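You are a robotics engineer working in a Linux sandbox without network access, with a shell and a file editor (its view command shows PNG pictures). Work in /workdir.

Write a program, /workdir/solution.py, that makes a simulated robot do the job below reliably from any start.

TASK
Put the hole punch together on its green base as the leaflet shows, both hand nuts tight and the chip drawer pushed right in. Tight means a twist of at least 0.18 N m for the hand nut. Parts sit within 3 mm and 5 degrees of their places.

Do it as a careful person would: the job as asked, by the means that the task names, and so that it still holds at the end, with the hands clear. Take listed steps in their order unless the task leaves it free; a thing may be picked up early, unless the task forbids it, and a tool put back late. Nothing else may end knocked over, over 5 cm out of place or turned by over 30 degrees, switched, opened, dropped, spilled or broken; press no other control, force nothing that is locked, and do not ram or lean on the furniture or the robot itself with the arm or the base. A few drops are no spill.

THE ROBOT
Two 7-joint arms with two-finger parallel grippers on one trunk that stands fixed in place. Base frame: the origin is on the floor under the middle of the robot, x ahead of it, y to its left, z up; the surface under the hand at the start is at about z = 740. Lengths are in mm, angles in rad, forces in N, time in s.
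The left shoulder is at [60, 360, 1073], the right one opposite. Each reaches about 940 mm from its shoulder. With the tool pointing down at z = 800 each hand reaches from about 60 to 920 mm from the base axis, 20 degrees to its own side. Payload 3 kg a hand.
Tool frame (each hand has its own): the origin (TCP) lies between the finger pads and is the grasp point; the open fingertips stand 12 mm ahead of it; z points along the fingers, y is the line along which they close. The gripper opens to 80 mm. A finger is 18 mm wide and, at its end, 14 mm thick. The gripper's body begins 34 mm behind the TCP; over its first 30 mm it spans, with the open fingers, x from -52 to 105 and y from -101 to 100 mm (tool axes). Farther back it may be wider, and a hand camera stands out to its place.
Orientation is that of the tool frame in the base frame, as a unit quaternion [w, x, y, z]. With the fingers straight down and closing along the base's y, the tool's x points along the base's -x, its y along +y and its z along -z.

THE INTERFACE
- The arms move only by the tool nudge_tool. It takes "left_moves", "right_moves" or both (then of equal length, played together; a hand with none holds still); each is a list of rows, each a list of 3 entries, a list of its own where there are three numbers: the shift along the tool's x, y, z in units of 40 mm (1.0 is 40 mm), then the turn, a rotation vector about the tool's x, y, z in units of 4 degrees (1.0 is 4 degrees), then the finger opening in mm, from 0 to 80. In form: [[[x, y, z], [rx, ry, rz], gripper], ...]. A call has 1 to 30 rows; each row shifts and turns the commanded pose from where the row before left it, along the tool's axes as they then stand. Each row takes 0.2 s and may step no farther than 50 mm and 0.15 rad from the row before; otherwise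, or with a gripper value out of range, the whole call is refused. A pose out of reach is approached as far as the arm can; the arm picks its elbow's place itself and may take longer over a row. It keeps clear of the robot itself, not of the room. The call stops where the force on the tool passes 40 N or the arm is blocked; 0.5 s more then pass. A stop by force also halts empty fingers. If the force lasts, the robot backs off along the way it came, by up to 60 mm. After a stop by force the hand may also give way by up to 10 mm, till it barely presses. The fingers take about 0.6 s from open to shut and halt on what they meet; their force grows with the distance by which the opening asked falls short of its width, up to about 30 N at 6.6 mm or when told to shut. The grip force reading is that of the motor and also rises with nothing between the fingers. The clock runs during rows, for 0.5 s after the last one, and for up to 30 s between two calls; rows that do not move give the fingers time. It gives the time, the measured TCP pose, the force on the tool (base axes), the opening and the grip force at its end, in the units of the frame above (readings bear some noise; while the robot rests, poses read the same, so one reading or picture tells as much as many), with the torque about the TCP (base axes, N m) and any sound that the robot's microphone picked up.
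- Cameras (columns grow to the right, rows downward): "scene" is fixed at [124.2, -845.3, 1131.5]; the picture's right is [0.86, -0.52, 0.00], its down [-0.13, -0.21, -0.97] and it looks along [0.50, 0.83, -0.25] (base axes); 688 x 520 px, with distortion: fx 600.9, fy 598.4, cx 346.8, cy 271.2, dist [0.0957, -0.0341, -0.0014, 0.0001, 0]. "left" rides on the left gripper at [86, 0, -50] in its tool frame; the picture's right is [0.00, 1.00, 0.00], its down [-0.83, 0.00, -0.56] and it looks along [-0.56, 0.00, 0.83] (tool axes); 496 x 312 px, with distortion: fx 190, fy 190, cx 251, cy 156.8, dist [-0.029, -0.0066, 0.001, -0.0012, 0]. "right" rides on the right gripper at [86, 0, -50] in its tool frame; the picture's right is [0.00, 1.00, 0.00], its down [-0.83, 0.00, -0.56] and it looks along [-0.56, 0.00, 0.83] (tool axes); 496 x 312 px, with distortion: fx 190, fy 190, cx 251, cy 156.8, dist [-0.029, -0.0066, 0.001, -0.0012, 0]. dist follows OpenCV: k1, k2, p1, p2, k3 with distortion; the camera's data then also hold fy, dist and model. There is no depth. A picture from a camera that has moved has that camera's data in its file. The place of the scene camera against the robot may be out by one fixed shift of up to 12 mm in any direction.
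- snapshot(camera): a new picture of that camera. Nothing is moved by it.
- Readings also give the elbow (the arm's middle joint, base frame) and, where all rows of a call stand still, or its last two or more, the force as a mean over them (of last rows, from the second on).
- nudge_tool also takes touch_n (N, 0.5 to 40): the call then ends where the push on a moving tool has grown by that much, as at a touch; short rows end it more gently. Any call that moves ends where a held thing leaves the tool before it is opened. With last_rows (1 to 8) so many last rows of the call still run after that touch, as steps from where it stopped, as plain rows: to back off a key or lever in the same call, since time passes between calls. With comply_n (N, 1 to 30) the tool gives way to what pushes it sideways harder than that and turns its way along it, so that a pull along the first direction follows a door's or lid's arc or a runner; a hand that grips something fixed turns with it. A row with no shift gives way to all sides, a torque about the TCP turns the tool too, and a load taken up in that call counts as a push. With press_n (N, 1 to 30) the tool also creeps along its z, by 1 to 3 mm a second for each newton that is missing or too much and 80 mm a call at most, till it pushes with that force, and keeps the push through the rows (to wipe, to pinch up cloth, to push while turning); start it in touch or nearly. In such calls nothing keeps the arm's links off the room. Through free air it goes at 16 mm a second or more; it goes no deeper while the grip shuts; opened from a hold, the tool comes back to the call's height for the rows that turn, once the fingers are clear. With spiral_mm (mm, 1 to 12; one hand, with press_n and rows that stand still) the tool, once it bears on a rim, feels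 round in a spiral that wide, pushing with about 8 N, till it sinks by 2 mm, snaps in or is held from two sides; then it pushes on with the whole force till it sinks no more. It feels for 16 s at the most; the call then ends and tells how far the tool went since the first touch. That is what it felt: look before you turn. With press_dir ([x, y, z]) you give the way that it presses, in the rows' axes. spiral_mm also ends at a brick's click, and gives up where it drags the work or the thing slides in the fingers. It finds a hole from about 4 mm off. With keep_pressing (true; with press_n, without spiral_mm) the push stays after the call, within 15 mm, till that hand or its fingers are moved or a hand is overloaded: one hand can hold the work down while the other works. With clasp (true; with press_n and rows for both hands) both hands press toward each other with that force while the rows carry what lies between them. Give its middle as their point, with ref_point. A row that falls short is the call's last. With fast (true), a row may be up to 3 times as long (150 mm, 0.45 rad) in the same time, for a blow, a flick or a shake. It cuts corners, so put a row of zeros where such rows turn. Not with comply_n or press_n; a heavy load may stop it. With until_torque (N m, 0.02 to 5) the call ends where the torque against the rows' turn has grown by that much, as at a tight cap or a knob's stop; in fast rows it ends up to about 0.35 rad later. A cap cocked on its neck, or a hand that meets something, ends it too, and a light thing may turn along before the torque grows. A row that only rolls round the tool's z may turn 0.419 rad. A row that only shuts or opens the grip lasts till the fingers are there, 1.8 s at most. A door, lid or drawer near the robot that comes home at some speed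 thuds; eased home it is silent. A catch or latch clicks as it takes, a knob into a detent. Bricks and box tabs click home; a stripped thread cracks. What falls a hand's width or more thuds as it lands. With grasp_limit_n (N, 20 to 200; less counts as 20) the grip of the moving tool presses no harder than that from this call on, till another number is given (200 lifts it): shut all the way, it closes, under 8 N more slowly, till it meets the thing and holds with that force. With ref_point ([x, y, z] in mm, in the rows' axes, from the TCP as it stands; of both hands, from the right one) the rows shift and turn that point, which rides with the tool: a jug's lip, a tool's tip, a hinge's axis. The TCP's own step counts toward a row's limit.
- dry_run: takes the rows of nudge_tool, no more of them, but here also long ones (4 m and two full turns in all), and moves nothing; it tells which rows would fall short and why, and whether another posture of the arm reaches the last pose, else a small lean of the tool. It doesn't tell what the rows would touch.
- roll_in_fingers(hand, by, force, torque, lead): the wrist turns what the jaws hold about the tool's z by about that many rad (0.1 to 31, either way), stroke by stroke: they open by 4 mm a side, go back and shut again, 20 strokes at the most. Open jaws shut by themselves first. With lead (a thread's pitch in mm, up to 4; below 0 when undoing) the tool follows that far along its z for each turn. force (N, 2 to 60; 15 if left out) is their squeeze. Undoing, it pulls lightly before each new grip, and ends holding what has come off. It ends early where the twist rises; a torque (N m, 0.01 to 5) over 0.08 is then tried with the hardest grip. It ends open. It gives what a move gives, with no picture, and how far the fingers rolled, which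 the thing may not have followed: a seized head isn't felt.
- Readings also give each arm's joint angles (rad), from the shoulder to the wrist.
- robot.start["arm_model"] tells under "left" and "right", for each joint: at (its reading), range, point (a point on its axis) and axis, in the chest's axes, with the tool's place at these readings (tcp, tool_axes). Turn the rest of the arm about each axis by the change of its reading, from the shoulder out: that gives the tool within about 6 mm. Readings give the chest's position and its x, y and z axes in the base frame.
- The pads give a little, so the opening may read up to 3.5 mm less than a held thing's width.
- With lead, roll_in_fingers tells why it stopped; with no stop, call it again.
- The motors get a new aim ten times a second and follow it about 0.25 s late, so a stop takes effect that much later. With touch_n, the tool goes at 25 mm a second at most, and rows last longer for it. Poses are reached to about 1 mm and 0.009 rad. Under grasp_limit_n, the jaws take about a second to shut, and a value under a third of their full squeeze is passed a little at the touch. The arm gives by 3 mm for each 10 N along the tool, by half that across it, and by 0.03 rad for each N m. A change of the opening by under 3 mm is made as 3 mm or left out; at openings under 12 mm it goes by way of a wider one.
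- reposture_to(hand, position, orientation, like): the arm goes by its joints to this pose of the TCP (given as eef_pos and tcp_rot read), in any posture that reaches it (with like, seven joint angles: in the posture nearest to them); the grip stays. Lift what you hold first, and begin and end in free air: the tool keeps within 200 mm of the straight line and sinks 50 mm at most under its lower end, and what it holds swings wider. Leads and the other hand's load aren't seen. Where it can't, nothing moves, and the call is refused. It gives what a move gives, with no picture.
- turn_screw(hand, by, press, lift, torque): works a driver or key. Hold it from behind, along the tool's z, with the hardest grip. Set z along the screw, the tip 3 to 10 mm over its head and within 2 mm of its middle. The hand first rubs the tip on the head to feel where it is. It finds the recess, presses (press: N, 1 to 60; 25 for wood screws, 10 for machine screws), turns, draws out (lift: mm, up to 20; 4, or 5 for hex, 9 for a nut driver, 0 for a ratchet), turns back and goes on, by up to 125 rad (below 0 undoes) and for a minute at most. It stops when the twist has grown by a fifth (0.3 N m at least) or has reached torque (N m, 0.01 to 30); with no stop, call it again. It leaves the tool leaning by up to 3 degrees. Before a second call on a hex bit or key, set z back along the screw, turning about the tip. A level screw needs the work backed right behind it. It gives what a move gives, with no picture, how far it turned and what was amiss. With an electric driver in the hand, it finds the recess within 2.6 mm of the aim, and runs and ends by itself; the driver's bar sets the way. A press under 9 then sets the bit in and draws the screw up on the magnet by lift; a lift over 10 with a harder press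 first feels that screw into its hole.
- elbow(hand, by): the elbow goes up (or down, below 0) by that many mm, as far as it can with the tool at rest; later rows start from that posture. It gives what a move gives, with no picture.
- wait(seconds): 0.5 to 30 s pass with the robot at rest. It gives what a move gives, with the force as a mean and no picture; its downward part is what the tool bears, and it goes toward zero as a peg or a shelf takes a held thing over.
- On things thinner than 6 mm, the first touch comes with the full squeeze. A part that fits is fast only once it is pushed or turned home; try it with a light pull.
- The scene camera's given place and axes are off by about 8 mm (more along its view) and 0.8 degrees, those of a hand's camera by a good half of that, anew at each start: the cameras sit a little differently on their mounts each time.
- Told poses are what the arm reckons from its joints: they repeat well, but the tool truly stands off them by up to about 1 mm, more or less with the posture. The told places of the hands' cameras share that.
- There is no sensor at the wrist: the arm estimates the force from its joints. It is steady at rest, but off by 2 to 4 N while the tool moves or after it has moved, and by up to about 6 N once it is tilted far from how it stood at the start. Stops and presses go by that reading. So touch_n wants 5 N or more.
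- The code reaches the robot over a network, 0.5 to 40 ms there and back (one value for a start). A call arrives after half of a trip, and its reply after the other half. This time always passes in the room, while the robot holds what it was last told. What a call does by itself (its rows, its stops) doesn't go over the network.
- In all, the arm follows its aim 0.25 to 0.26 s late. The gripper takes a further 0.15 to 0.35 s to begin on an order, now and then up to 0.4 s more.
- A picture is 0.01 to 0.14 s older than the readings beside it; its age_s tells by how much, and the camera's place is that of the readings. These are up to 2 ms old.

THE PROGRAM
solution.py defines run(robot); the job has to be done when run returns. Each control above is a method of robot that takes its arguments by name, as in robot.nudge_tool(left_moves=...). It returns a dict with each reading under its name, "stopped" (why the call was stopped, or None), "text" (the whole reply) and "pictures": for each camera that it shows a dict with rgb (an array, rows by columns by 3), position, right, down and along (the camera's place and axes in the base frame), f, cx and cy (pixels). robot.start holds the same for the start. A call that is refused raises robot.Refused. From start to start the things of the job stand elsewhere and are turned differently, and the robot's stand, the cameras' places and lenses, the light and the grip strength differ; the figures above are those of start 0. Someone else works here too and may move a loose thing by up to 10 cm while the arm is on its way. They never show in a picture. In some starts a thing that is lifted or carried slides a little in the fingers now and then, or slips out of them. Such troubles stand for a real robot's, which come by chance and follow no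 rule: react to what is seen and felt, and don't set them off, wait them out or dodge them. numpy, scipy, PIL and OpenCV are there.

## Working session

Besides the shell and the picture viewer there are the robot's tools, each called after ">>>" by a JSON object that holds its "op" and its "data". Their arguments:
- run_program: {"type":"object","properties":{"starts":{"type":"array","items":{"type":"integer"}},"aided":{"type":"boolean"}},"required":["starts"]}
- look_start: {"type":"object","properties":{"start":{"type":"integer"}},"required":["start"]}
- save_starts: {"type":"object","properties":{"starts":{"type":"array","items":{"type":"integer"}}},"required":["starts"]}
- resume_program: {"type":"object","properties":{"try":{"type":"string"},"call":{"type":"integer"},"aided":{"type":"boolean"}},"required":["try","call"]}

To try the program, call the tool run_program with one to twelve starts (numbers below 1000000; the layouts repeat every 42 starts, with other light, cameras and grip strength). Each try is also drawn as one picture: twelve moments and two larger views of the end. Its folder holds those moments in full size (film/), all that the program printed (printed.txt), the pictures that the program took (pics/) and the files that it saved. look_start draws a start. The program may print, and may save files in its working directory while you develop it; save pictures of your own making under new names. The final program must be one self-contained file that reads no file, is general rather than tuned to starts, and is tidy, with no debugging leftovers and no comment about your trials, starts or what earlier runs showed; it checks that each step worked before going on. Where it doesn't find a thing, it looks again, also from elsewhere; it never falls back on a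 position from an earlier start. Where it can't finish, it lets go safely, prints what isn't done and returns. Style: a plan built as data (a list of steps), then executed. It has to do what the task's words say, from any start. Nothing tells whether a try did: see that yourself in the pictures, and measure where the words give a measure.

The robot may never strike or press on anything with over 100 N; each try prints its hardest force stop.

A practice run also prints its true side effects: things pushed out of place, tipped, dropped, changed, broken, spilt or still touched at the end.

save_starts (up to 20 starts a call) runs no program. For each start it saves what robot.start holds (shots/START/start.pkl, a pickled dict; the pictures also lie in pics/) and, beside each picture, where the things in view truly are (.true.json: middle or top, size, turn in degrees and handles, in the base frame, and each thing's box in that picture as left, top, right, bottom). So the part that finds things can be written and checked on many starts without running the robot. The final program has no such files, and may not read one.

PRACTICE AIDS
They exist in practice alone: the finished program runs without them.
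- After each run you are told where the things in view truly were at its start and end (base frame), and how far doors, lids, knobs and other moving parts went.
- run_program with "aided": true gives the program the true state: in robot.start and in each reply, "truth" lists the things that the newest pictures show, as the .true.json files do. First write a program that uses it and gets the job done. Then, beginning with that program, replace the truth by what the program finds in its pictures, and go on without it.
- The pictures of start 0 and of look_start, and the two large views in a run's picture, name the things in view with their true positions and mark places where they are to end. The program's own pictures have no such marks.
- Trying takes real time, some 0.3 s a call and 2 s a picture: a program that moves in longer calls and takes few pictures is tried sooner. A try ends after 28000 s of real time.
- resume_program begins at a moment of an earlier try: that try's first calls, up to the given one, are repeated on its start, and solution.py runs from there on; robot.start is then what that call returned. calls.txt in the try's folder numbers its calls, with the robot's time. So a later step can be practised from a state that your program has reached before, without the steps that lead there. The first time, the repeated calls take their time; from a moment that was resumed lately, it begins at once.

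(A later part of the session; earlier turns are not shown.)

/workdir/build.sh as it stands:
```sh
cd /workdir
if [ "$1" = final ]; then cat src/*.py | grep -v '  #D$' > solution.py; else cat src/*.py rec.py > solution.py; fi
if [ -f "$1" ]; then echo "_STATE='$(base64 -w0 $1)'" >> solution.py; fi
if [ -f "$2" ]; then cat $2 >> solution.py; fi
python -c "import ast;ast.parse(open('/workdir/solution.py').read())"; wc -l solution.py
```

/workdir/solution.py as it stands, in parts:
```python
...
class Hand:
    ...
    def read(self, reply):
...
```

```bash
cd /workdir && export OMP_NUM_THREADS=1 OPENBLAS_NUM_THREADS=1 && cat src_bak16/*.py rec.py > solution.py && cp det.pkl det_keep.pkl && python det.py 3 16 2>&1 | tail -1 | cut -c1-300; sh build.sh; cp det_keep.pkl det.pkl; cat src/80_job.py
```

```text
pin good 8 sup [0.24 0.24 0.31] err [0.9  3.53] false [0.1] 3(0.10 224mm 8deg)
2129 solution.py


# ---------------------------------------------------------------- the work

HOVER = 42.0
TOUCH = 8.0
STANDOFF = 4.0
FEELING_GIVE = 1.2
THREAD_PITCH = 1.25
FREE_QUARTER_TURNS = 22
TIGHT_TORQUES = [0.35] * 8 + [0.29] * 4 + [0.24] * 4


class Job(Scout):
    """Carries out the steps of the plan."""

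    def sight(self, thing, way):
        """Brings the hand over a thing. Gives the thing as it lies now, or None if it isn't about there."""
        hand, sure, self.just_seen = way.take.hand, thing in self.just_seen, []
        hand.opening = way.take.opening
        if not self.travel(hand, shift(z=HOVER) @ way.take.tool, way.take.joints):
            hand.misses.append(way.take.tool)
            return None
        views = [hand.look()]
        seen = self.refit(way.thing, views, self.without(thing))
        if seen and np.linalg.norm(seen.middle - thing.middle) < 5:
            return squared(seen)
        return way.thing if sure or self.shown(thing, views) < 0.3 else None

    def take(self, thing, way):
        """Grips a thing, which becomes the hand's load if that works."""
        hand, hold, seen = way.take.hand, way.hold, self.sight(thing, way)
        if not seen:
            return self.look_afresh(thing)
        tool = seen.pose @ hold.tool
        shifted = distance(tool, way.take.tool) > 1
        if shifted and not stances([hand], shift(z=0.5) @ tool[None], hold.width, Relief(self.without(thing))):
            note("  no longer clear")  #D
            return self.replace(thing, seen)
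        hand.follow([shift(z=24) @ tool] * 2)
        hand.follow([shift(z=height) @ tool for height in (22, 15, 8, 3, 0, 0)], touch_n=TOUCH)
        note("  at grip", hand.pose[:3, 3] - tool[:3, 3], hand.stopped[:20])  #D
        if distance(hand.pose, tool) < 2.5:
            slip = apply(inverse(tool), hand.pose[:3, 3]) * [1, 0, 1]
            hand.grip(0)
            note("  width", hand.width, hand.force)  #D
            if hold.width - 5 < hand.width < hold.width + 4 or hold.use == "lift" and hand.width > 2:
                hand.load = Thing(thing.kind, shift(*-slip) @ inverse(hold.tool))
                return self.replace(thing, None)
            hand.grip(way.take.opening)
        hand.misses.append(tool)
        hand.rise(HOVER)
        return self.look_afresh(thing)

    def in_hand(self, load, view):
        """The load as the view shows it between the fingers. How far off it is, a small one shows poorly."""
        now = Thing(load.kind, view.tool @ load.pose)
        others, grip = neighbours(now, self.things), view.tool @ shift(z=6)
        ray = placed(swing(Z, now.middle - view.camera[:3, 3]), grip[:3, 3])
        near = fit(now, [view], others, (1.2, 1.2, 0.2, 0.3, 0.3, 1.5), (6, 3, 2), ray)
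        seen = likelier(near, fit(now, [view], others, (2, 0.5, 2, 1, 5, 1), (12, 8, 5, 3, 2), grip))
        note("  in hand %.2f" % seen.support, "" if seen is near else "FREE(%.2f)" % near.support, (inverse(view.tool) @ seen.pose)[:3, 3] - load.pose[:3, 3], turn_vector(inverse(view.tool) @ seen.pose @ inverse(load.pose)))  #D
        return Thing(load.kind, inverse(view.tool) @ seen.pose) if seen.support > LEAST_SUPPORT else load

    def correction(self, kind, view, point, *blockers):
        """How the part of the punch that the view shows near a point stands off its known place."""
        known = next(thing for thing in (self.base, *self.seated) if thing.kind is kind)
        others = neighbours(known, self.things) + list(blockers)
        seen = fit(known, [view], others, (0.8, 0.8, 0.4, 0.1, 0.1, 0.3), (4, 2), shift(*point))
        note("  correction %.2f" % seen.support, apply(seen.pose @ inverse(known.pose), point) - point)  #D
        return seen.pose @ inverse(known.pose) if seen.support > LEAST_SUPPORT else np.eye(4)

    def line_up(self, hand, goal, step):
        """Brings the load to the goal."""
        load, kind, aim = hand.load, hand.load.kind, goal
        marks = np.array([0 * Z] if kind.round else [hole.pose[:3, 3] for hole in kind.holes] or kind.solids[0].corners)
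        for attempt in range(6):
            if not hand.load:
                break
            if step.by_sight and attempt < 2:
                view = hand.look()
                hand.load = self.in_hand(load, view)
                aim = self.correction(step.on, view, goal[:3, 3], Thing(kind, view.tool @ hand.load.pose)) @ goal
            now = hand.pose @ hand.load.pose
            if kind.round:
                aim = placed(swing(now[:3, 2], aim[:3, 2]) @ now, aim[:3, 3])
            errors = apply(aim, marks) - apply(now, marks)
            note("  off", errors[np.linalg.norm(errors, axis=1).argmax()], "%.1f" % angle_between(now[:3, 2], aim[:3, 2]))  #D
            if np.hypot(*errors.T[:2]).max() < step.play * (1 + attempt / 6) and np.abs(errors[:, 2]).max() < 1 \
                    and angle_between(now[:3, 2], aim[:3, 2]) < 2.5:
                break
            hand.ease(aim @ inverse(hand.load.pose))

    def push_in(self, hand, step, depth):
        """Pushes the load straight in, and feels for the hole if it stops on its rim; tells whether it got in."""
        inward, start = self.base.pose[:3, :3] @ step.way, hand.pose
        rim, doubt = STANDOFF + step.rim, 2.3 + step.reserve
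        stations = (2, 4, 6, *np.arange(depth, 6.5, -4)[::-1], depth)
        hand.follow([shift(*inward * station) @ start for station in stations], touch_n=step.force)
        gone = (hand.pose[:3, 3] - start[:3, 3]) @ inward
        note("  insert", "%.1f of %.1f" % (gone, depth), hand.pose[:3, 3] - start[:3, 3], hand.force, hand.stopped[30:90])  #D
        if hand.load and abs(gone - rim) < doubt and inward[2]:
            hand.feel_in(inward)
            gone = (hand.pose[:3, 3] - start[:3, 3]) @ inward - FEELING_GIVE
            note("  feel", "%.1f" % gone, hand.pose[:3, 3] - start[:3, 3], hand.force, hand.stopped[30:90])  #D
        if gone > max(rim + doubt, depth - 3.5):
            return True
        hand.slide(shift(*inward * ((start[:3, 3] - hand.pose[:3, 3]) @ inward)) @ hand.pose, 5)
        return False

    def insert(self, hand, way):
        """Brings the load into its seat; tells whether it got in."""
        step = FITTING[way.thing.kind]
        depth = STANDOFF + step.mouth + step.reserve - (way.give.tool[2, 3] - (way.goal @ way.hold.tool)[2, 3])
        before = shift(*self.base.pose[:3, :3] @ step.way * -(step.mouth + STANDOFF)) @ way.goal
        if not self.travel(hand, before @ inverse(hand.load.pose), way.give.joints):
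            return False
        for _ in range(step.tries):
            if hand.load:
                self.line_up(hand, before, step)
            if hand.load: truth(hand, step.kind, hand.pose @ hand.load.pose, way.goal)  #D
            if hand.load and self.push_in(hand, step, depth):
                return True
        return False

    def drag(self, hand, way):
        x, y, climb = (way.goal - way.thing.pose)[:3, 3]
        hand.rise(2 + climb)
        hand.slide(shift(x, y) @ hand.pose, 8, touch_n=2 * TOUCH)
        return hand.rise(-2)

    def put_down(self, hand, stance):
        arrived = self.travel(hand, shift(z=22) @ stance.tool, stance.joints)
        if arrived:
            hand.follow([shift(z=height) @ stance.tool for height in (15, 8, 3, 0, 0)], touch_n=TOUCH)
        return arrived

    def move(self, thing, way, fits):
        """Takes a thing to its seat or to another place, and sees where it ends."""
        note("MOVE", thing.kind.name, "fit" if fits else way.hold.use, way.take.hand.side, thing.middle, "->", way.goal[:3, 3], "w", way.hold.width, way.take.opening, way.give.opening, "cost %.0f %.0f %.0f" % (way.hold.cost, way.take.cost, way.give.cost))  #D
        hand = way.take.hand
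        self.take(thing, way)
        if not hand.load:
            return
        if way.hold.use == "drag":
            done = self.drag(hand, way)
        else:
            done = hand.rise(HOVER) and hand.load and (self.insert(hand, way) if fits else self.put_down(hand, way.give))
        if not hand.load:
            hand.rise(HOVER)
            self.look_around(hand.pose[:3, 3])
        elif done:
            self.let_go(hand, way.give.opening, way.goal if fits else None)
        else:
            hand.misses.append(way.give.tool)
            self.get_rid_of(hand)
        if fits:
            self.check_row()

    def get_rid_of(self, hand):
        """Puts the load down in a free place, from where it can be taken afresh."""
        note("get rid")  #D
        relief, kind, hold = Relief(self.things), hand.load.kind, Hold(inverse(hand.load.pose), hand.width, 0, "lift")
        hand.rise(15)
        for tilt, first in itertools.product(kind.lies[:2], (0, 60, 120)):
            places = free_places(kind, tilt, self.base, relief)[first:first + 60]
            stance = len(places) and stances([hand], letting_go(places, kind, hold), hold.width, relief).get(hand)
            if not hand.load or stance and self.put_down(hand, stance):
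                break
        if hand.load:
            self.let_go(hand, min(hold.width + 14, 80), None)
        else:
            self.look_around(hand.pose[:3, 3])

    def let_go(self, hand, opening, seat):
        """Opens, draws back and looks where the load has ended."""
        left, hand.load = Thing(hand.load.kind, hand.pose @ hand.load.pose), None
        hand.grip(opening)
        hand.rise(HOVER)
        views = [hand.look()]
        if seat is not None and self.sits(left.kind, seat, views, self.things):
            self.enter_seated(None, left.kind, seat)
        elif seat is not None:
            self.things.append(Thing(left.kind, seat))
            self.look_around(left.middle, FRONT + AROUND)
        elif seen := self.refit(left, views, self.things, (4, 4, 3, 4, 4, 8)):
            self.things.append(seen)
        else:
            self.things.append(left)
            self.look_afresh(left)
        truth(hand, left.kind, self.things[-1].pose, None)  #D

    def fit(self, step):
        """Fills the step's seats, after any earlier seats that have come free again."""
        dead_ends = 0
        for _ in range(8 + 5 * len(step.seats)):
            for kind in kinds_before(step.kind):
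                if self.free_seats(FITTING[kind]):
                    self.fit(FITTING[kind])
            dump_state(self, self.number)  #D
            if not self.free_seats(step):
                return
            if self.strays():
                self.look_around(self.strays()[0].middle, FRONT + AROUND)
            if all(map(self.doubted, self.loose(step.kind))):
                self.look_for(step.kind)
            choice = self.free_seats(step) and self.loose(step.kind) and self.next_move(step)
            if choice:
                self.move(*choice)
            elif self.free_seats(step):
                dead_ends += 1 if self.loose(step.kind) else 2
                if dead_ends > 4:
                    raise Unfinished(f"no {step.kind.name} was found in a place where it can be taken")
                for part in dict.fromkeys(self.strays() + self.loose(step.kind)):
                    self.look_for_a_way(part, afresh=dead_ends > 1)
        raise Unfinished(f"a {step.kind.name} would not go in")

    def make_room(self, _step):
        for kind in (NUT, SPRING, PIN, BAR, DRAWER):
            for _ in range(2 * STOCK[kind]):
                choice = next(((part, way) for part in self.loose(kind) if (way := self.early_move(part))), None)
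                if choice is None:
                    break
                self.move(*choice, fits=False)

    def tighten(self, step):
        for seat in self.seats(step):
            nut = min((thing for thing in self.seated if thing.kind is NUT), key=lambda nut: distance(nut.pose, seat))
            if not any(self.screw_down(nut, seat) for _ in range(2)):
                raise Unfinished("a hand nut would not go tight")
            self.enter_seated(nut, NUT, seat)

    def screw_down(self, nut, seat):
        """Turns a nut by quarter turns across the row, where the fingers clear the posts; tells whether it is tight.

        It is tight once it has stood the torque twice. Weak fingers slip first, so later strokes ask for less.
        """
        strokes = np.array([[seat @ shift(z=19) @ spin(Z, middle + side) @ DOWN for side in (45, 30, 0, -45)]
                            for middle in (0, 180)])
        options = []
        for hand, stroke in itertools.product(self.hands, strokes):
            joints, slack = hand.arm.postures(stroke)
            merit = slack.min().clip(max=0.45) - np.linalg.norm(hand.arm.shoulder - seat[:3, 3]) / 2000
            options.append((merit - (np.ptp(joints[:, 6]) > 2), hand, stroke, joints))
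        _, hand, stroke, joints = max(options, key=lambda option: option[0])
        hand.opening = 42.0
        if not self.travel(hand, shift(z=30) @ stroke[2], joints[2]):
            return False
        wide, narrow, across, _ = self.correction(BASE, hand.look(), seat[:3, 3]) @ stroke
        hand.slide(across, 8, touch_n=2 * TOUCH)
        for _ in range(FREE_QUARTER_TURNS):
            hand.roll_to(wide)
            hand.follow([wide, *(wide @ spin(Z, angle) for angle in range(0, 91, 15))], [hand.opening] + [0] * 7)
            note("  stroke", hand.width, hand.force, hand.torque[2], hand.stopped[:40])  #D
        held = 0
        for torque in TIGHT_TORQUES:
            hand.roll_to(narrow)
            hand.follow([narrow] * 2)
            held += hand.twist(65, torque, THREAD_PITCH)
            note("  twist", held, "%.0f" % wrapped(heading(narrow) - heading(hand.pose)), hand.stopped[:60])  #D
            if held == 2:
                break
        hand.roll_to(across)
        hand.rise(HOVER)
        down = held == 2 and self.sits(NUT, seat, [hand.look()], self.without(nut), 0.04)
        return down or held == 2 and self.sits(NUT, seat, self.look_from(hand, seat[:3, 3], AROUND), self.without(nut), 0.04)

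    def push_home(self, step):
        """Pushes on the end of the drawer's handle with shut fingers, harder if the drawer stays short."""
        seat = self.seats(step)[0]
        drawer = next(thing for thing in self.seated if thing.kind is DRAWER)
        inward = seat[:3, 1]
        ends = np.array([seat @ shift(0, -58, 15) @ spin(X, 10) @ spin(Z, yaw) @ DOWN for yaw in (90, 270)])
        options = stances(self.hands, ends, 2, Relief(self.without(drawer)))
        hand = min(options, key=lambda hand: options[hand].cost, default=self.nearest_hand(seat[:3, 3]))
        end = options[hand].tool if options else ends[0]
        note("push", options and options[hand].cost)  #D
        for force in (15, 25, 38):
            hand.opening = 0.0
            if self.travel(hand, shift(*-inward * 42) @ end):
                hand.slide(shift(*inward * force / 3) @ end, 4, touch_n=force)
            short = (end[:3, 3] - hand.pose[:3, 3]) @ inward
            note("  pushed", short, hand.force, hand.stopped[:30])  #D
            hand.slide(shift(*-inward * 30) @ hand.pose, 15)
            hand.opening = 80.0
            hand.rise(HOVER)
            seen = fit(Thing(DRAWER, seat), [hand.look()], self.without(drawer), (2, 2, 0.5, 0.3, 0.3, 1))
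            note("  drawer", seen.support, seen.pose[:3, 3] - seat[:3, 3])  #D
            truth(hand, DRAWER, seat, seat)  #D
            if short < 1.5 and seen.support > LEAST_SUPPORT and distance(seen.pose, seat) < 2.5:
                return self.enter_seated(drawer, DRAWER, seat)
        raise Unfinished("the chip drawer stays short of its place")

    def stand_clear(self, hand):
        if hand.load:
            self.get_rid_of(hand)
        self.park(hand)


def run(robot):
    job = Job([Hand(robot, side) for side in SIDES])
    first = load_state(job)  #D
    for number, step in enumerate(PLAN):
        if number < first: continue  #D
        job.number = number  #D
        try:
            dump_state(job, number)  #D
            note("STEP", step.words)  #D
            getattr(job, step.action)(step)
        except Exception as trouble:
            note("UNFINISHED", trouble, _tb.format_exc())  #D
            print(f"Not done, because {trouble}:", "; ".join(step.words for step in PLAN[number:]))
            break
    for hand in job.hands:
        try:
            job.stand_clear(hand)
        except Exception as trouble:
            print(f"Not done, because {trouble}: take the {hand.side} hand clear")
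```

```bash
cd /workdir && rm -rf src_bak17 && cp -r src src_bak17 && sh build.sh final && cp solution.py final_b.py && grep -nE 'note\(|truth|dump_state|load_state|#D|open\(|pickle' solution.py; awk 'length>130' solution.py | wc -l; python - <<'E'
import ast,re
src=open('/workdir/solution.py').read(); t=ast.parse(src)
names=[n.name for n in ast.walk(t) if isinstance(n,(ast.FunctionDef,ast.ClassDef))]+[x.id for n in t.body if isinstance(n,ast.Assign) for g in n.targets for x in ast.walk(g) if isinstance(x,ast.Name)]
print([n for n in set(names) if len(re.findall(r'\b'+n+r'\b',src))<2])
E
python -m pyflakes solution.py 2>&1 | head
```

```text
2028 solution.py
0
[]
python3.13: No module named pyflakes
```

>>> {"op": "run_program", "data": {"starts": [223,224,225,226,227,228,229,230,231,232], "aided": false}}

```text
start 223: the program ran to its end; ended at 1191 s after 542 calls; force stops 0; side effects: none; picture: runs/060_start223/film.png
truly, at the start (base frame, mm): die plate middle [618.0, 186.0, 751.0], turned -6.0 degrees; guide block middle [626.0, 262.0, 783.0], turned -6.0 degrees; brass spacer middle [564.0, -261.0, 758.0], turned -90.0 degrees; brass spacer middle [608.0, -261.0, 758.0], turned -90.0 degrees; return spring middle [499.0, 15.0, 753.0], turned -91.0 degrees; punch pin middle [762.0, -252.0, 745.0], turned -55.0 degrees; return spring middle [389.0, -91.0, 753.0], turned -96.0 degrees; punch pin middle [535.0, -31.0, 745.0], turned -29.0 degrees; return spring middle [622.0, -114.0, 753.0], turned -13.0 degrees; punch pin middle [379.0, -185.0, 745.0], turned 129.0 degrees; return spring middle [627.0, -209.0, 761.0], turned 127.0 degrees; punch pin middle [525.0, 55.0, 745.0], turned -95.0 degrees; press bar middle [713.0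, 6.0, 759.0], turned -106.0 degrees; chip drawer middle [632.0, -430.0, 748.0], turned -148.0 degrees; hand nut middle [652.0, -261.0, 756.0], turned -90.0 degrees; hand nut middle [804.0, -315.0, 748.0], turned -4.0 degrees
truly, at the end (base frame, mm): die plate middle [630.0, -1.0, 771.0], turned -90.0 degrees; guide block middle [630.0, 0.0, 814.0], turned -90.0 degrees; brass spacer middle [642.0, 78.0, 776.0], turned -158.0 degrees; return spring middle [620.0, -16.0, 806.0], turned -65.0 degrees; punch pin middle [620.0, -15.0, 803.0], turned -38.0 degrees; return spring middle [620.0, 47.0, 806.0], turned 69.0 degrees; punch pin middle [620.0, 48.0, 803.0], turned 11.0 degrees; return spring middle [620.0, -48.0, 806.0], turned 39.0 degrees; punch pin middle [620.0, 16.0, 803.0], turned 165.0 degrees; return spring middle [619.0, 16.0, 806.0], turned -159.0 degrees; punch pin middle [620.0, -48.0, 803.0], turned -166.0 degrees; press bar middle [627.0, 0.0, 847.0], turned -90.0 degrees; chip drawer middle [608.0, -1.0, 750.0], turned -90.0 degrees; hand nut middle [642.0, 78.0, 805.0], turned -96.0 degrees; hand nut middle [642.0, -78.0, 805.0], turned 38.0 degrees; brass letter middle [535.0, 455.0, 760.0], turned -88.0 degrees

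start 224: the program ran to its end; ended at 1051 s after 496 calls; force stops 0; side effects: none; picture: runs/060_start224/film.png
truly, at the start (base frame, mm): die plate middle [489.0, 156.0, 751.0], turned 9.0 degrees; guide block middle [410.0, -30.0, 775.0], turned -109.0 degrees; brass spacer middle [488.0, -289.0, 758.0], turned -93.0 degrees; brass spacer middle [532.0, -292.0, 758.0], turned -93.0 degrees; return spring middle [528.0, -107.0, 753.0], turned 84.0 degrees; punch pin middle [357.0, -221.0, 745.0], turned 161.0 degrees; return spring middle [674.0, -190.0, 753.0], turned -111.0 degrees; punch pin middle [420.0, -227.0, 745.0], turned -96.0 degrees; punch pin middle [692.0, 96.0, 745.0], turned -172.0 degrees; return spring middle [834.0, -322.0, 753.0], turned -21.0 degrees; punch pin middle [615.0, -266.0, 753.0], turned 43.0 degrees; press bar middle [708.0, -82.0, 759.0], turned -95.0 degrees; chip drawer middle [543.0, -440.0, 748.0], turned 58.0 degrees; hand nut middle [576.0, -294.0, 756.0], turned -93.0 degrees; hand nut middle [778.0, -286.0, 748.0], turned 4.0 degrees; slat rest middle [483.0, 194.0, 744.0], turned 9.0 degrees
truly, at the end (base frame, mm): die plate middle [580.0, -1.0, 771.0], turned -90.0 degrees; guide block middle [580.0, 0.0, 814.0], turned -90.0 degrees; brass spacer middle [592.0, -78.0, 776.0], turned -69.0 degrees; return spring middle [570.0, -16.0, 806.0], turned -158.0 degrees; punch pin middle [570.0, 47.0, 803.0], turned -15.0 degrees; return spring middle [570.0, 16.0, 806.0], turned -110.0 degrees; punch pin middle [569.0, -16.0, 803.0], turned 15.0 degrees; return spring middle [570.0, 48.0, 806.0], turned -82.0 degrees; punch pin middle [570.0, -48.0, 803.0], turned -165.0 degrees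; return spring middle [570.0, -48.0, 806.0], turned 9.0 degrees; punch pin middle [570.0, 16.0, 803.0], turned 165.0 degrees; press bar middle [576.0, -1.0, 847.0], turned -90.0 degrees; chip drawer middle [558.0, 0.0, 750.0], turned -90.0 degrees; hand nut middle [592.0, -78.0, 805.0], turned -144.0 degrees; hand nut middle [592.0, 78.0, 805.0], turned 38.0 degrees; brass letter middle [485.0, 455.0, 760.0], turned -88.0 degrees

start 225: the program ran to its end; ended at 1114 s after 504 calls; force stops 0; side effects: none; picture: runs/060_start225/film.png
truly, at the start (base frame, mm): die plate middle [706.0, 284.0, 751.0], turned 8.0 degrees; guide block middle [605.0, 402.0, 779.0], turned -2.0 degrees; brass spacer middle [623.0, -151.0, 758.0], turned -94.0 degrees; brass spacer middle [667.0, -155.0, 758.0], turned -94.0 degrees; return spring middle [650.0, 217.0, 753.0], turned 108.0 degrees; punch pin middle [542.0, -20.0, 745.0], turned 177.0 degrees; return spring middle [528.0, 36.0, 753.0], turned -128.0 degrees; punch pin middle [833.0, 162.0, 745.0], turned 174.0 degrees; return spring middle [600.0, 97.0, 753.0], turned 135.0 degrees; punch pin middle [425.0, -222.0, 745.0], turned -140.0 degrees; return spring middle [828.0, -30.0, 753.0], turned 174.0 degrees; punch pin middle [552.0, -141.0, 745.0], turned -114.0 degrees; press bar middle [765.0, 150.0, 759.0], turned -91.0 degrees; chip drawer middle [508.0, -333.0, 748.0], turned -12.0 degrees; hand nut middle [821.0, -244.0, 748.0], turned -3.0 degrees; hand nut middle [758.0, -161.0, 756.0], turned -94.0 degrees
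truly, at the end (base frame, mm): die plate middle [680.0, 100.0, 771.0], turned -90.0 degrees; guide block middle [681.0, 100.0, 814.0], turned -90.0 degrees; return spring middle [671.0, 51.0, 806.0], turned -157.0 degrees; punch pin middle [670.0, 147.0, 803.0], turned 30.0 degrees; return spring middle [670.0, 115.0, 806.0], turned -68.0 degrees; punch pin middle [670.0, 83.0, 803.0], turned 15.0 degrees; return spring middle [670.0, 84.0, 806.0], turned 117.0 degrees; punch pin middle [671.0, 116.0, 803.0], turned 120.0 degrees; return spring middle [670.0, 148.0, 806.0], turned 130.0 degrees; punch pin middle [670.0, 52.0, 803.0], turned 149.0 degrees; press bar middle [678.0, 100.0, 847.0], turned -90.0 degrees; chip drawer middle [658.0, 100.0, 750.0], turned -90.0 degrees; hand nut middle [692.0, 178.0, 805.0], turned 9.0 degrees; hand nut middle [692.0, 22.0, 805.0], turned -65.0 degrees; brass letter middle [585.0, 495.0, 760.0], turned -90.0 degrees; brass letter middle [585.0, 555.0, 760.0], turned -88.0 degrees

start 226: the program ran to its end; ended at 1145 s after 516 calls; force stops 1, the hardest at 40 N; side effects: none; picture: runs/060_start226/film.png
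truly, at the start (base frame, mm): die plate middle [502.0, 246.0, 751.0], turned 27.0 degrees; guide block middle [488.0, 336.0, 783.0], turned 35.0 degrees; brass spacer middle [514.0, -161.0, 758.0], turned -90.0 degrees; brass spacer middle [558.0, -161.0, 758.0], turned -90.0 degrees; return spring middle [720.0, -129.0, 753.0], turned 74.0 degrees; punch pin middle [781.0, -162.0, 745.0], turned -53.0 degrees; return spring middle [490.0, 53.0, 753.0], turned 16.0 degrees; punch pin middle [513.0, -33.0, 749.0], turned -150.0 degrees; return spring middle [443.0, 149.0, 753.0], turned -142.0 degrees; punch pin middle [626.0, -244.0, 745.0], turned -85.0 degrees; return spring middle [566.0, -108.0, 761.0], turned -98.0 degrees; punch pin middle [660.0, 253.0, 745.0], turned -85.0 degrees; press bar middle [682.0, 42.0, 759.0], turned -105.0 degrees; chip drawer middle [638.0, -372.0, 748.0], turned 11.0 degrees; hand nut middle [467.0, -241.0, 748.0], turned 42.0 degrees; hand nut middle [601.0, -97.0, 756.0], turned -179.0 degrees
truly, at the end (base frame, mm): die plate middle [580.0, 100.0, 771.0], turned -90.0 degrees; guide block middle [580.0, 99.0, 814.0], turned -90.0 degrees; brass spacer middle [592.0, 178.0, 776.0], turned -113.0 degrees; return spring middle [571.0, 51.0, 806.0], turned 121.0 degrees; punch pin middle [570.0, 83.0, 803.0], turned -15.0 degrees; return spring middle [570.0, 83.0, 806.0], turned -87.0 degrees; punch pin middle [570.0, 116.0, 803.0], turned -150.0 degrees; return spring middle [569.0, 148.0, 806.0], turned -173.0 degrees; punch pin middle [571.0, 52.0, 803.0], turned 134.0 degrees; return spring middle [570.0, 116.0, 806.0], turned 23.0 degrees; punch pin middle [570.0, 148.0, 803.0], turned -45.0 degrees; press bar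 middle [577.0, 100.0, 847.0], turned -90.0 degrees; chip drawer middle [558.0, 100.0, 750.0], turned -90.0 degrees; hand nut middle [592.0, 22.0, 805.0], turned -1.0 degrees; hand nut middle [592.0, 178.0, 805.0], turned -65.0 degrees; brass letter middle [485.0, 495.0, 760.0], turned -90.0 degrees

start 227: the program ran to its end; ended at 1447 s after 628 calls; force stops 0; side effects: none; picture: runs/060_start227/film.png
truly, at the start (base frame, mm): die plate middle [573.0, 261.0, 751.0], turned -15.0 degrees; guide block middle [681.0, 317.0, 781.0], turned 163.0 degrees; brass spacer middle [564.0, -161.0, 758.0], turned -90.0 degrees; brass spacer middle [608.0, -161.0, 758.0], turned -90.0 degrees; return spring middle [571.0, 155.0, 753.0], turned 40.0 degrees; punch pin middle [505.0, 91.0, 745.0], turned 161.0 degrees; return spring middle [435.0, 96.0, 753.0], turned 89.0 degrees; punch pin middle [704.0, -151.0, 751.0], turned 100.0 degrees; return spring middle [556.0, 44.0, 753.0], turned -18.0 degrees; punch pin middle [826.0, -207.0, 745.0], turned -36.0 degrees; return spring middle [508.0, -176.0, 753.0], turned 132.0 degrees; punch pin middle [410.0, -31.0, 745.0], turned 177.0 degrees; press bar middle [730.0, 121.0, 759.0], turned -77.0 degrees; chip drawer middle [642.0, -329.0, 748.0], turned 91.0 degrees; hand nut middle [652.0, -161.0, 756.0], turned -90.0 degrees; hand nut middle [716.0, 11.0, 748.0], turned 104.0 degrees
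truly, at the end (base frame, mm): die plate middle [630.0, 100.0, 771.0], turned -90.0 degrees; guide block middle [630.0, 100.0, 814.0], turned -90.0 degrees; brass spacer middle [642.0, 22.0, 776.0], turned -84.0 degrees; return spring middle [621.0, 148.0, 806.0], turned 154.0 degrees; punch pin middle [620.0, 116.0, 803.0], turned 119.0 degrees; return spring middle [620.0, 116.0, 806.0], turned 158.0 degrees; punch pin middle [620.0, 84.0, 803.0], turned 53.0 degrees; return spring middle [620.0, 84.0, 806.0], turned -159.0 degrees; punch pin middle [621.0, 148.0, 803.0], turned 101.0 degrees; return spring middle [620.0, 52.0, 806.0], turned 8.0 degrees; punch pin middle [620.0, 52.0, 803.0], turned 148.0 degrees; press bar middle [627.0, 100.0, 847.0], turned -90.0 degrees; chip drawer middle [608.0, 100.0, 750.0], turned -90.0 degrees; hand nut middle [642.0, 178.0, 805.0], turned -76.0 degrees; hand nut middle [642.0, 22.0, 805.0], turned 105.0 degrees; brass letter middle [535.0, 495.0, 760.0], turned -90.0 degrees

start 228: the program ran to its end; ended at 1153 s after 532 calls; force stops 0; side effects: none; picture: runs/060_start228/film.png
truly, at the start (base frame, mm): die plate middle [558.0, 222.0, 751.0], turned -1.0 degrees; guide block middle [560.0, 298.0, 783.0], turned -1.0 degrees; brass spacer middle [465.0, -233.0, 758.0], turned -94.0 degrees; brass spacer middle [509.0, -235.0, 758.0], turned -94.0 degrees; return spring middle [700.0, -147.0, 753.0], turned -171.0 degrees; punch pin middle [618.0, -181.0, 753.0], turned 146.0 degrees; return spring middle [684.0, -31.0, 753.0], turned -10.0 degrees; punch pin middle [632.0, -82.0, 745.0], turned -63.0 degrees; return spring middle [460.0, -169.0, 761.0], turned -150.0 degrees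; punch pin middle [759.0, -341.0, 745.0], turned 76.0 degrees; return spring middle [541.0, -72.0, 753.0], turned -125.0 degrees; punch pin middle [489.0, -280.0, 749.0], turned 172.0 degrees; press bar middle [675.0, 60.0, 759.0], turned -75.0 degrees; chip drawer middle [580.0, -328.0, 748.0], turned 0.0 degrees; hand nut middle [553.0, -238.0, 756.0], turned -94.0 degrees; hand nut middle [749.0, -238.0, 748.0], turned 152.0 degrees
truly, at the end (base frame, mm): die plate middle [580.0, 50.0, 771.0], turned -90.0 degrees; guide block middle [580.0, 50.0, 814.0], turned -90.0 degrees; return spring middle [571.0, 66.0, 806.0], turned -95.0 degrees; punch pin middle [571.0, 66.0, 803.0], turned -89.0 degrees; return spring middle [570.0, 34.0, 806.0], turned -40.0 degrees; punch pin middle [570.0, 2.0, 803.0], turned 165.0 degrees; return spring middle [570.0, 2.0, 806.0], turned -144.0 degrees; punch pin middle [570.0, 34.0, 803.0], turned 18.0 degrees; return spring middle [570.0, 98.0, 806.0], turned 86.0 degrees; punch pin middle [570.0, 98.0, 803.0], turned -2.0 degrees; press bar middle [577.0, 49.0, 847.0], turned -90.0 degrees; chip drawer middle [558.0, 50.0, 750.0], turned -90.0 degrees; hand nut middle [592.0, 128.0, 805.0], turned -107.0 degrees; hand nut middle [592.0, -28.0, 805.0], turned 132.0 degrees; brass letter middle [485.0, 505.0, 760.0], turned -88.0 degrees; brass letter middle [485.0, 445.0, 760.0], turned -90.0 degrees

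start 229: the program ran to its end; ended at 1190 s after 534 calls; force stops 0; side effects: none; picture: runs/060_start229/film.png
truly, at the start (base frame, mm): die plate middle [697.0, 234.0, 751.0], turned -5.0 degrees; guide block middle [693.0, 318.0, 783.0], turned 160.0 degrees; brass spacer middle [629.0, -223.0, 758.0], turned -89.0 degrees; brass spacer middle [673.0, -223.0, 758.0], turned -89.0 degrees; return spring middle [536.0, -94.0, 753.0], turned 148.0 degrees; punch pin middle [803.0, -2.0, 745.0], turned 96.0 degrees; return spring middle [811.0, -287.0, 753.0], turned -62.0 degrees; punch pin middle [782.0, -69.0, 745.0], turned 153.0 degrees; return spring middle [643.0, -70.0, 753.0], turned -78.0 degrees; punch pin middle [495.0, -14.0, 745.0], turned 6.0 degrees; return spring middle [584.0, 143.0, 753.0], turned -40.0 degrees; punch pin middle [582.0, 21.0, 745.0], turned -177.0 degrees; press bar middle [777.0, 112.0, 759.0], turned -106.0 degrees; chip drawer middle [512.0, -402.0, 748.0], turned -19.0 degrees; hand nut middle [657.0, -294.0, 748.0], turned -61.0 degrees; hand nut middle [862.0, -255.0, 748.0], turned -169.0 degrees
truly, at the end (base frame, mm): die plate middle [680.0, 51.0, 771.0], turned -90.0 degrees; guide block middle [680.0, 49.0, 814.0], turned -90.0 degrees; return spring middle [670.0, 1.0, 806.0], turned 173.0 degrees; punch pin middle [670.0, 66.0, 803.0], turned 119.0 degrees; return spring middle [670.0, 33.0, 806.0], turned -36.0 degrees; punch pin middle [670.0, 97.0, 803.0], turned 75.0 degrees; return spring middle [670.0, 98.0, 806.0], turned 144.0 degrees; punch pin middle [670.0, 2.0, 803.0], turned -134.0 degrees; return spring middle [670.0, 65.0, 806.0], turned -23.0 degrees; punch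 pin middle [670.0, 33.0, 803.0], turned -45.0 degrees; press bar middle [676.0, 50.0, 847.0], turned -91.0 degrees; chip drawer middle [658.0, 50.0, 750.0], turned -90.0 degrees; hand nut middle [692.0, -28.0, 805.0], turned -44.0 degrees; hand nut middle [692.0, 128.0, 805.0], turned -136.0 degrees; brass letter middle [585.0, 445.0, 760.0], turned -90.0 degrees; brass letter middle [638.0, 505.0, 760.0], turned -87.0 degrees

start 230: the program ran to its end; ended at 1174 s after 524 calls; force stops 0; side effects: none; picture: runs/060_start230/film.png
truly, at the start (base frame, mm): die plate middle [592.0, 303.0, 751.0], turned -12.0 degrees; guide block middle [681.0, 406.0, 781.0], turned -172.0 degrees; brass spacer middle [560.0, -119.0, 758.0], turned -98.0 degrees; brass spacer middle [604.0, -124.0, 758.0], turned -98.0 degrees; return spring middle [475.0, -182.0, 753.0], turned 175.0 degrees; punch pin middle [656.0, 230.0, 745.0], turned 83.0 degrees; return spring middle [586.0, 46.0, 753.0], turned -169.0 degrees; punch pin middle [731.0, 297.0, 745.0], turned -28.0 degrees; return spring middle [784.0, -218.0, 753.0], turned -116.0 degrees; punch pin middle [578.0, 136.0, 745.0], turned -120.0 degrees; return spring middle [606.0, 209.0, 753.0], turned 63.0 degrees; punch pin middle [736.0, 187.0, 745.0], turned 168.0 degrees; press bar middle [791.0, 116.0, 759.0], turned -91.0 degrees; chip drawer middle [730.0, -326.0, 748.0], turned -3.0 degrees; hand nut middle [648.0, -130.0, 756.0], turned -98.0 degrees; hand nut middle [782.0, -26.0, 748.0], turned -44.0 degrees
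truly, at the end (base frame, mm): die plate middle [680.0, 100.0, 771.0], turned -90.0 degrees; guide block middle [680.0, 100.0, 814.0], turned -90.0 degrees; brass spacer middle [692.0, 178.0, 776.0], turned 67.0 degrees; return spring middle [671.0, 148.0, 806.0], turned 159.0 degrees; punch pin middle [670.0, 148.0, 803.0], turned 77.0 degrees; return spring middle [669.0, 84.0, 806.0], turned 160.0 degrees; punch pin middle [670.0, 52.0, 803.0], turned 150.0 degrees; return spring middle [670.0, 52.0, 806.0], turned -57.0 degrees; punch pin middle [670.0, 83.0, 803.0], turned 16.0 degrees; return spring middle [670.0, 116.0, 806.0], turned 94.0 degrees; punch pin middle [670.0, 116.0, 803.0], turned 153.0 degrees; press bar middle [677.0, 100.0, 847.0], turned -90.0 degrees; chip drawer middle [658.0, 100.0, 750.0], turned -90.0 degrees; hand nut middle [692.0, 22.0, 805.0], turned -58.0 degrees; hand nut middle [692.0, 178.0, 805.0], turned 87.0 degrees; brass letter middle [585.0, 495.0, 760.0], turned -90.0 degrees

start 231: the program ran to its end; ended at 1042 s after 480 calls; force stops 0; side effects: none; picture: runs/060_start231/film.png
truly, at the start (base frame, mm): die plate middle [562.0, 144.0, 751.0], turned -5.0 degrees; guide block middle [559.0, 239.0, 783.0], turned -165.0 degrees; brass spacer middle [514.0, -311.0, 758.0], turned -90.0 degrees; brass spacer middle [558.0, -311.0, 758.0], turned -90.0 degrees; return spring middle [435.0, -128.0, 753.0], turned 118.0 degrees; punch pin middle [729.0, -330.0, 745.0], turned -148.0 degrees; return spring middle [434.0, -179.0, 753.0], turned -112.0 degrees; punch pin middle [765.0, -392.0, 745.0], turned -136.0 degrees; return spring middle [687.0, 43.0, 753.0], turned -7.0 degrees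; punch pin middle [429.0, -284.0, 745.0], turned 31.0 degrees; return spring middle [575.0, -165.0, 753.0], turned -143.0 degrees; punch pin middle [372.0, -195.0, 745.0], turned 34.0 degrees; press bar middle [456.0, -54.0, 759.0], turned 153.0 degrees; chip drawer middle [638.0, -519.0, 748.0], turned -46.0 degrees; hand nut middle [661.0, -322.0, 756.0], turned 47.0 degrees; hand nut middle [704.0, -259.0, 748.0], turned 17.0 degrees
truly, at the end (base frame, mm): die plate middle [580.0, -49.0, 771.0], turned -90.0 degrees; guide block middle [580.0, -51.0, 814.0], turned -90.0 degrees; return spring middle [570.0, -98.0, 806.0], turned 127.0 degrees; punch pin middle [570.0, -3.0, 803.0], turned -15.0 degrees; return spring middle [570.0, -3.0, 806.0], turned -36.0 degrees; punch pin middle [570.0, -66.0, 803.0], turned -4.0 degrees; return spring middle [570.0, -34.0, 806.0], turned -9.0 degrees; punch pin middle [570.0, -34.0, 803.0], turned 133.0 degrees; return spring middle [570.0, -66.0, 806.0], turned -25.0 degrees; punch pin middle [570.0, -98.0, 803.0], turned -166.0 degrees; press bar middle [577.0, -51.0, 847.0], turned -90.0 degrees; chip drawer middle [558.0, -51.0, 750.0], turned -90.0 degrees; hand nut middle [592.0, -128.0, 805.0], turned 43.0 degrees; hand nut middle [592.0, 28.0, 805.0], turned 29.0 degrees; brass letter middle [485.0, 405.0, 760.0], turned -88.0 degrees; brass letter middle [485.0, 345.0, 760.0], turned -90.0 degrees

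start 232: the program ran to its end; ended at 1158 s after 522 calls; force stops 0; side effects: none; picture: runs/060_start232/film.png
truly, at the start (base frame, mm): die plate middle [475.0, 265.0, 751.0], turned -23.0 degrees; guide block middle [677.0, 370.0, 775.0], turned -170.0 degrees; brass spacer middle [514.0, -161.0, 758.0], turned -90.0 degrees; brass spacer middle [558.0, -161.0, 758.0], turned -90.0 degrees; return spring middle [724.0, -368.0, 753.0], turned 169.0 degrees; punch pin middle [498.0, -262.0, 745.0], turned 173.0 degrees; return spring middle [346.0, 32.0, 753.0], turned 63.0 degrees; punch pin middle [715.0, -76.0, 745.0], turned 81.0 degrees; return spring middle [369.0, -195.0, 753.0], turned 140.0 degrees; punch pin middle [648.0, 199.0, 745.0], turned -28.0 degrees; return spring middle [414.0, -151.0, 753.0], turned 38.0 degrees; punch pin middle [448.0, 51.0, 745.0], turned -30.0 degrees; press bar middle [671.0, 59.0, 759.0], turned -92.0 degrees; chip drawer middle [610.0, -268.0, 748.0], turned 171.0 degrees; hand nut middle [602.0, -161.0, 756.0], turned -90.0 degrees; hand nut middle [725.0, -187.0, 748.0], turned -38.0 degrees
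truly, at the end (base frame, mm): die plate middle [580.0, 100.0, 771.0], turned -90.0 degrees; guide block middle [580.0, 99.0, 814.0], turned -90.0 degrees; brass spacer middle [592.0, 178.0, 776.0], turned -120.0 degrees; return spring middle [570.0, 84.0, 806.0], turned 68.0 degrees; punch pin middle [570.0, 52.0, 803.0], turned 165.0 degrees; return spring middle [570.0, 116.0, 806.0], turned 144.0 degrees; punch pin middle [569.0, 83.0, 803.0], turned 57.0 degrees; return spring middle [570.0, 147.0, 806.0], turned -38.0 degrees; punch pin middle [570.0, 115.0, 803.0], turned 174.0 degrees; return spring middle [570.0, 52.0, 806.0], turned -93.0 degrees; punch pin middle [570.0, 148.0, 803.0], turned 1.0 degrees; press bar middle [576.0, 100.0, 847.0], turned -90.0 degrees; chip drawer middle [558.0, 100.0, 750.0], turned -90.0 degrees; hand nut middle [592.0, 178.0, 805.0], turned -135.0 degrees; hand nut middle [592.0, 22.0, 805.0], turned -64.0 degrees; brass letter middle [538.0, 495.0, 760.0], turned 2.0 degrees
```

```bash
cd /workdir && for s in 223 224 225 226 227 228 229 230 231 232; do echo "== $s: $(wc -c < runs/060_start$s/printed.txt) bytes printed"; done; ls runs/060_start226; head -c 1500 runs/060_start226/calls.txt; echo; grep -n -i 'force' runs/060_start226/calls.txt | cut -c1-260 | head -20; cat src/35_hand.py
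```

```text
== 223: 0 bytes printed
== 224: 0 bytes printed
== 225: 0 bytes printed
== 226: 0 bytes printed
== 227: 0 bytes printed
== 228: 0 bytes printed
== 229: 0 bytes printed
== 230: 0 bytes printed
== 231: 0 bytes printed
== 232: 0 bytes printed
calls.txt
film
film.png
pics
printed.txt
solution.py
1 0.0 s snapshot
2 0.1 s snapshot
3 3.6 s nudge_tool
4 7.8 s nudge_tool
5 7.8 s snapshot
6 10.7 s nudge_tool
7 10.8 s snapshot
8 14.8 s nudge_tool
9 14.8 s snapshot
10 19.2 s nudge_tool
11 19.2 s snapshot
12 23.2 s nudge_tool
13 23.2 s snapshot
14 27.6 s nudge_tool
15 27.6 s snapshot
16 30.4 s nudge_tool
17 30.4 s snapshot
18 33.8 s nudge_tool
19 33.8 s snapshot
20 37.8 s nudge_tool
21 42.0 s nudge_tool
22 42.0 s snapshot
23 44.5 s nudge_tool
24 44.5 s snapshot
25 48.5 s nudge_tool
26 48.6 s snapshot
27 53.0 s nudge_tool
28 53.0 s snapshot
29 57.0 s nudge_tool
30 57.0 s snapshot
31 61.4 s nudge_tool
32 61.4 s snapshot
33 64.8 s nudge_tool
34 64.8 s snapshot
35 97.9 s nudge_tool
36 98.0 s snapshot
37 99.0 s nudge_tool
38 101.0 s nudge_tool
39 102.4 s nudge_tool
40 103.5 s nudge_tool
41 108.7 s nudge_tool
42 110.4 s nudge_tool
43 111.5 s nudge_tool
44 112.6 s nudge_tool
45 112.7 s snapshot
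46 118.0 s nudge_tool
47 118.0 s snapshot
48 119.0 s nudge_tool
49 120.9 s nudge_tool
50 122.7 s nudge_tool
51 123.8 s nudge_tool
52 129.0 s nudge_tool
53 129.0 s snapshot
54 130.3 s nudge_tool
55 130.3 s snapshot
56 133.6 s nudge_tool
57 134.7 s nudge_tool
58 135.8 s nudge_tool
59 135.8 s snapshot
60 141.0 s nudge_tool
61 146.2 s nudge_tool
62 146.2 s snapshot
63 147.2 s nudge_tool
64 149.1 s nudge_tool
65 150.2 s nudge_tool
66 151.3 s nudge_tool
67 154.1 s nudge_tool
68 154.1 s snapshot
69 155.3 s nudge_tool
70 155.3 s snapshot
71 158.3 s nudge_tool
72 159.4 s nudge_tool
73 160.6 s nudge_to


# ---------------------------------------------------------------- hands

def rows_for(step, opening):
    """The fewest rows that make this step of the tool."""
    way, turn = step[:3, 3].round(3), turn_vector(step).round(3)
    most = 8.2 if way.any() or turn[:2].any() else 23
    count = int(max(1, np.ceil(np.linalg.norm(way) / 48), np.ceil(np.linalg.norm(turn) / most)))
    return [[(apply(spin(turn, -done / count), way) / count / 40).tolist(), (turn / count / 4).tolist(), float(opening)]
            for done in range(count)]


class Hand:
    """One arm with its gripper and camera. Its load is what it holds, in the tool's frame."""

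    def __init__(self, robot, side):
        start = robot.start
        self.robot, self.side = robot, side
        self.arm = Kinematics(start["arm_model"][side], pose_of(start["chest position"], start["chest axes"]))
        self.offset, self.opening, self.load, self.misses = np.eye(4), 80.0, None, []
        self.read(start)
        picture = start["pictures"][side]
        camera = pose_of(picture["position"], [picture[axis] for axis in ("right", "down", "along")])
        self.mount = self.told_mount = inverse(self.told) @ camera
        self.learn_table([View(picture, self)])

    @property
    def pose(self):
        return self.offset @ self.told

    def learn_table(self, views):
        upper = np.concatenate([tints(view.rgb[:200:4, ::4]).reshape(-1, 3) for view in views])
        self.table_tint = commonest(upper, [0.02, 0.02, 0.3])

    def read(self, reply):
        w, x, y, z = reply[self.side + "_tcp_rot"]
        self.told = pose_of(reply[self.side + "_eef_pos"], Rotation.from_quat([x, y, z, w]).as_matrix().T)
        self.joints = np.array(reply[self.side + "_joint angles"])
        self.width = reply[self.side + "_width"]
        self.force = np.array(reply[self.side + "_wrist_force"])  #D
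        self.torque = np.array(reply[self.side + "_ft_torque"])  #D
        self.stopped = reply["stopped"] or ""
        if self.load and (self.width < 2 or "left the tool" in self.stopped):
            note("LOST", self.load.kind.name, self.pose[:3, 3], self.width, self.stopped[:80])  #D
            self.load = None

    def follow(self, path, openings=None, **options):
        """Runs through these poses; tells whether nothing stopped the hand."""
        legs = zip([self.pose, *path], path, openings or itertools.repeat(self.opening))
        rows = [row for start, end, opening in legs for row in rows_for(inverse(start) @ end, opening)]
        for first in range(0, len(rows), 30):
            self.read(self.robot.nudge_tool(**{self.side + "_moves": rows[first:first + 30]}, **options))
            if self.stopped:
                return False
        return True

    def slide(self, target, stride=40.0, **options):
        return self.follow(interpolate(self.pose, target, stride), **options)

    def ease(self, target):
        """A small correction, made by way of a little hop because the joints stick."""
        self.follow([shift(z=4) @ target, target, target])

    def feel_in(self, inward):
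        """Presses gently that way and circles until the load sinks into its hole."""
        self.follow([self.pose], press_n=7, spiral_mm=3, press_dir=(inward @ self.pose[:3, :3]).tolist())

    def twist(self, degrees, torque, pitch):
        """Turns what lies between the fingers down its thread; tells whether it took that torque."""
        angle = np.radians(degrees).item()
        self.read(self.robot.roll_in_fingers(hand=self.side, by=angle, force=40, torque=torque, lead=pitch))
        return "torque asked for" in self.stopped

    def roll_to(self, pose):
        """Opens, and only then rolls to the heading of that pose."""
        self.follow([self.pose, self.pose @ spin(Z, wrapped(heading(self.pose) - heading(pose)))])

    def rise(self, height):
        return self.slide(shift(z=height) @ self.pose, 15)

    def grip(self, opening):
        self.opening = opening
        self.follow([self.pose])

    def reposture(self, target, joints):
        x, y, z, w = Rotation.from_matrix(target[:3, :3]).as_quat()
        try:
            self.read(self.robot.reposture_to(hand=self.side, position=target[:3, 3].tolist(),
                                              orientation=[w, x, y, z], like=joints.tolist()))
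        except self.robot.Refused:
            return False
        return not self.stopped

    def look(self):
        return View(self.robot.snapshot(camera=self.side)["pictures"][self.side], self)
```

```bash
cd /workdir && for s in 223 224 225 226 227 228 229 230 231 232; do echo "== $s"; grep -vE '(snapshot|nudge_tool|reposture_to|roll_in_fingers)$' runs/060_start$s/calls.txt | cut -c1-150 | awk '{$2="";$3="";print}' | head -30; done | cut -c1-130 | head -150; ls runs/060_start226/film; ls runs/060_start226/pics | tail -5
```

```text
== 223
== 224
== 225
== 226
== 227
== 228
== 229
== 230
== 231
== 232
00_0s.png
01_30s.png
02_104s.png
03_136s.png
04_205s.png
05_259s.png
06_373s.png
07_470s.png
08_652s.png
09_807s.png
10_1075s.png
11_1145s.png
546_right.png
556_right.json
556_right.png
565_left.json
565_left.png
```

```bash
cd /workdir && python - <<'E'
from PIL import Image
im=Image.open('runs/060_start226/film.png'); print(im.size)
E
cat runs/060_start226/pics/565_left.json | head -c 600; ls runs/060_start226/pics | wc -l
```

```text
(1280, 1000)
{"position": [380.8, 101.2, 833.7], "right": [0.0006, 1.0, -0.0022], "down": [0.7144, 0.0012, 0.6997], "along": [0.6997, -0.002, -0.7144], "f": 190.0, "cx": 251.0, "cy": 156.8, "fy": 190.0, "dist": [-0.029, -0.0066, 0.001, -0.0012, 0], "model": "radial", "age_s": 0.041}216
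```

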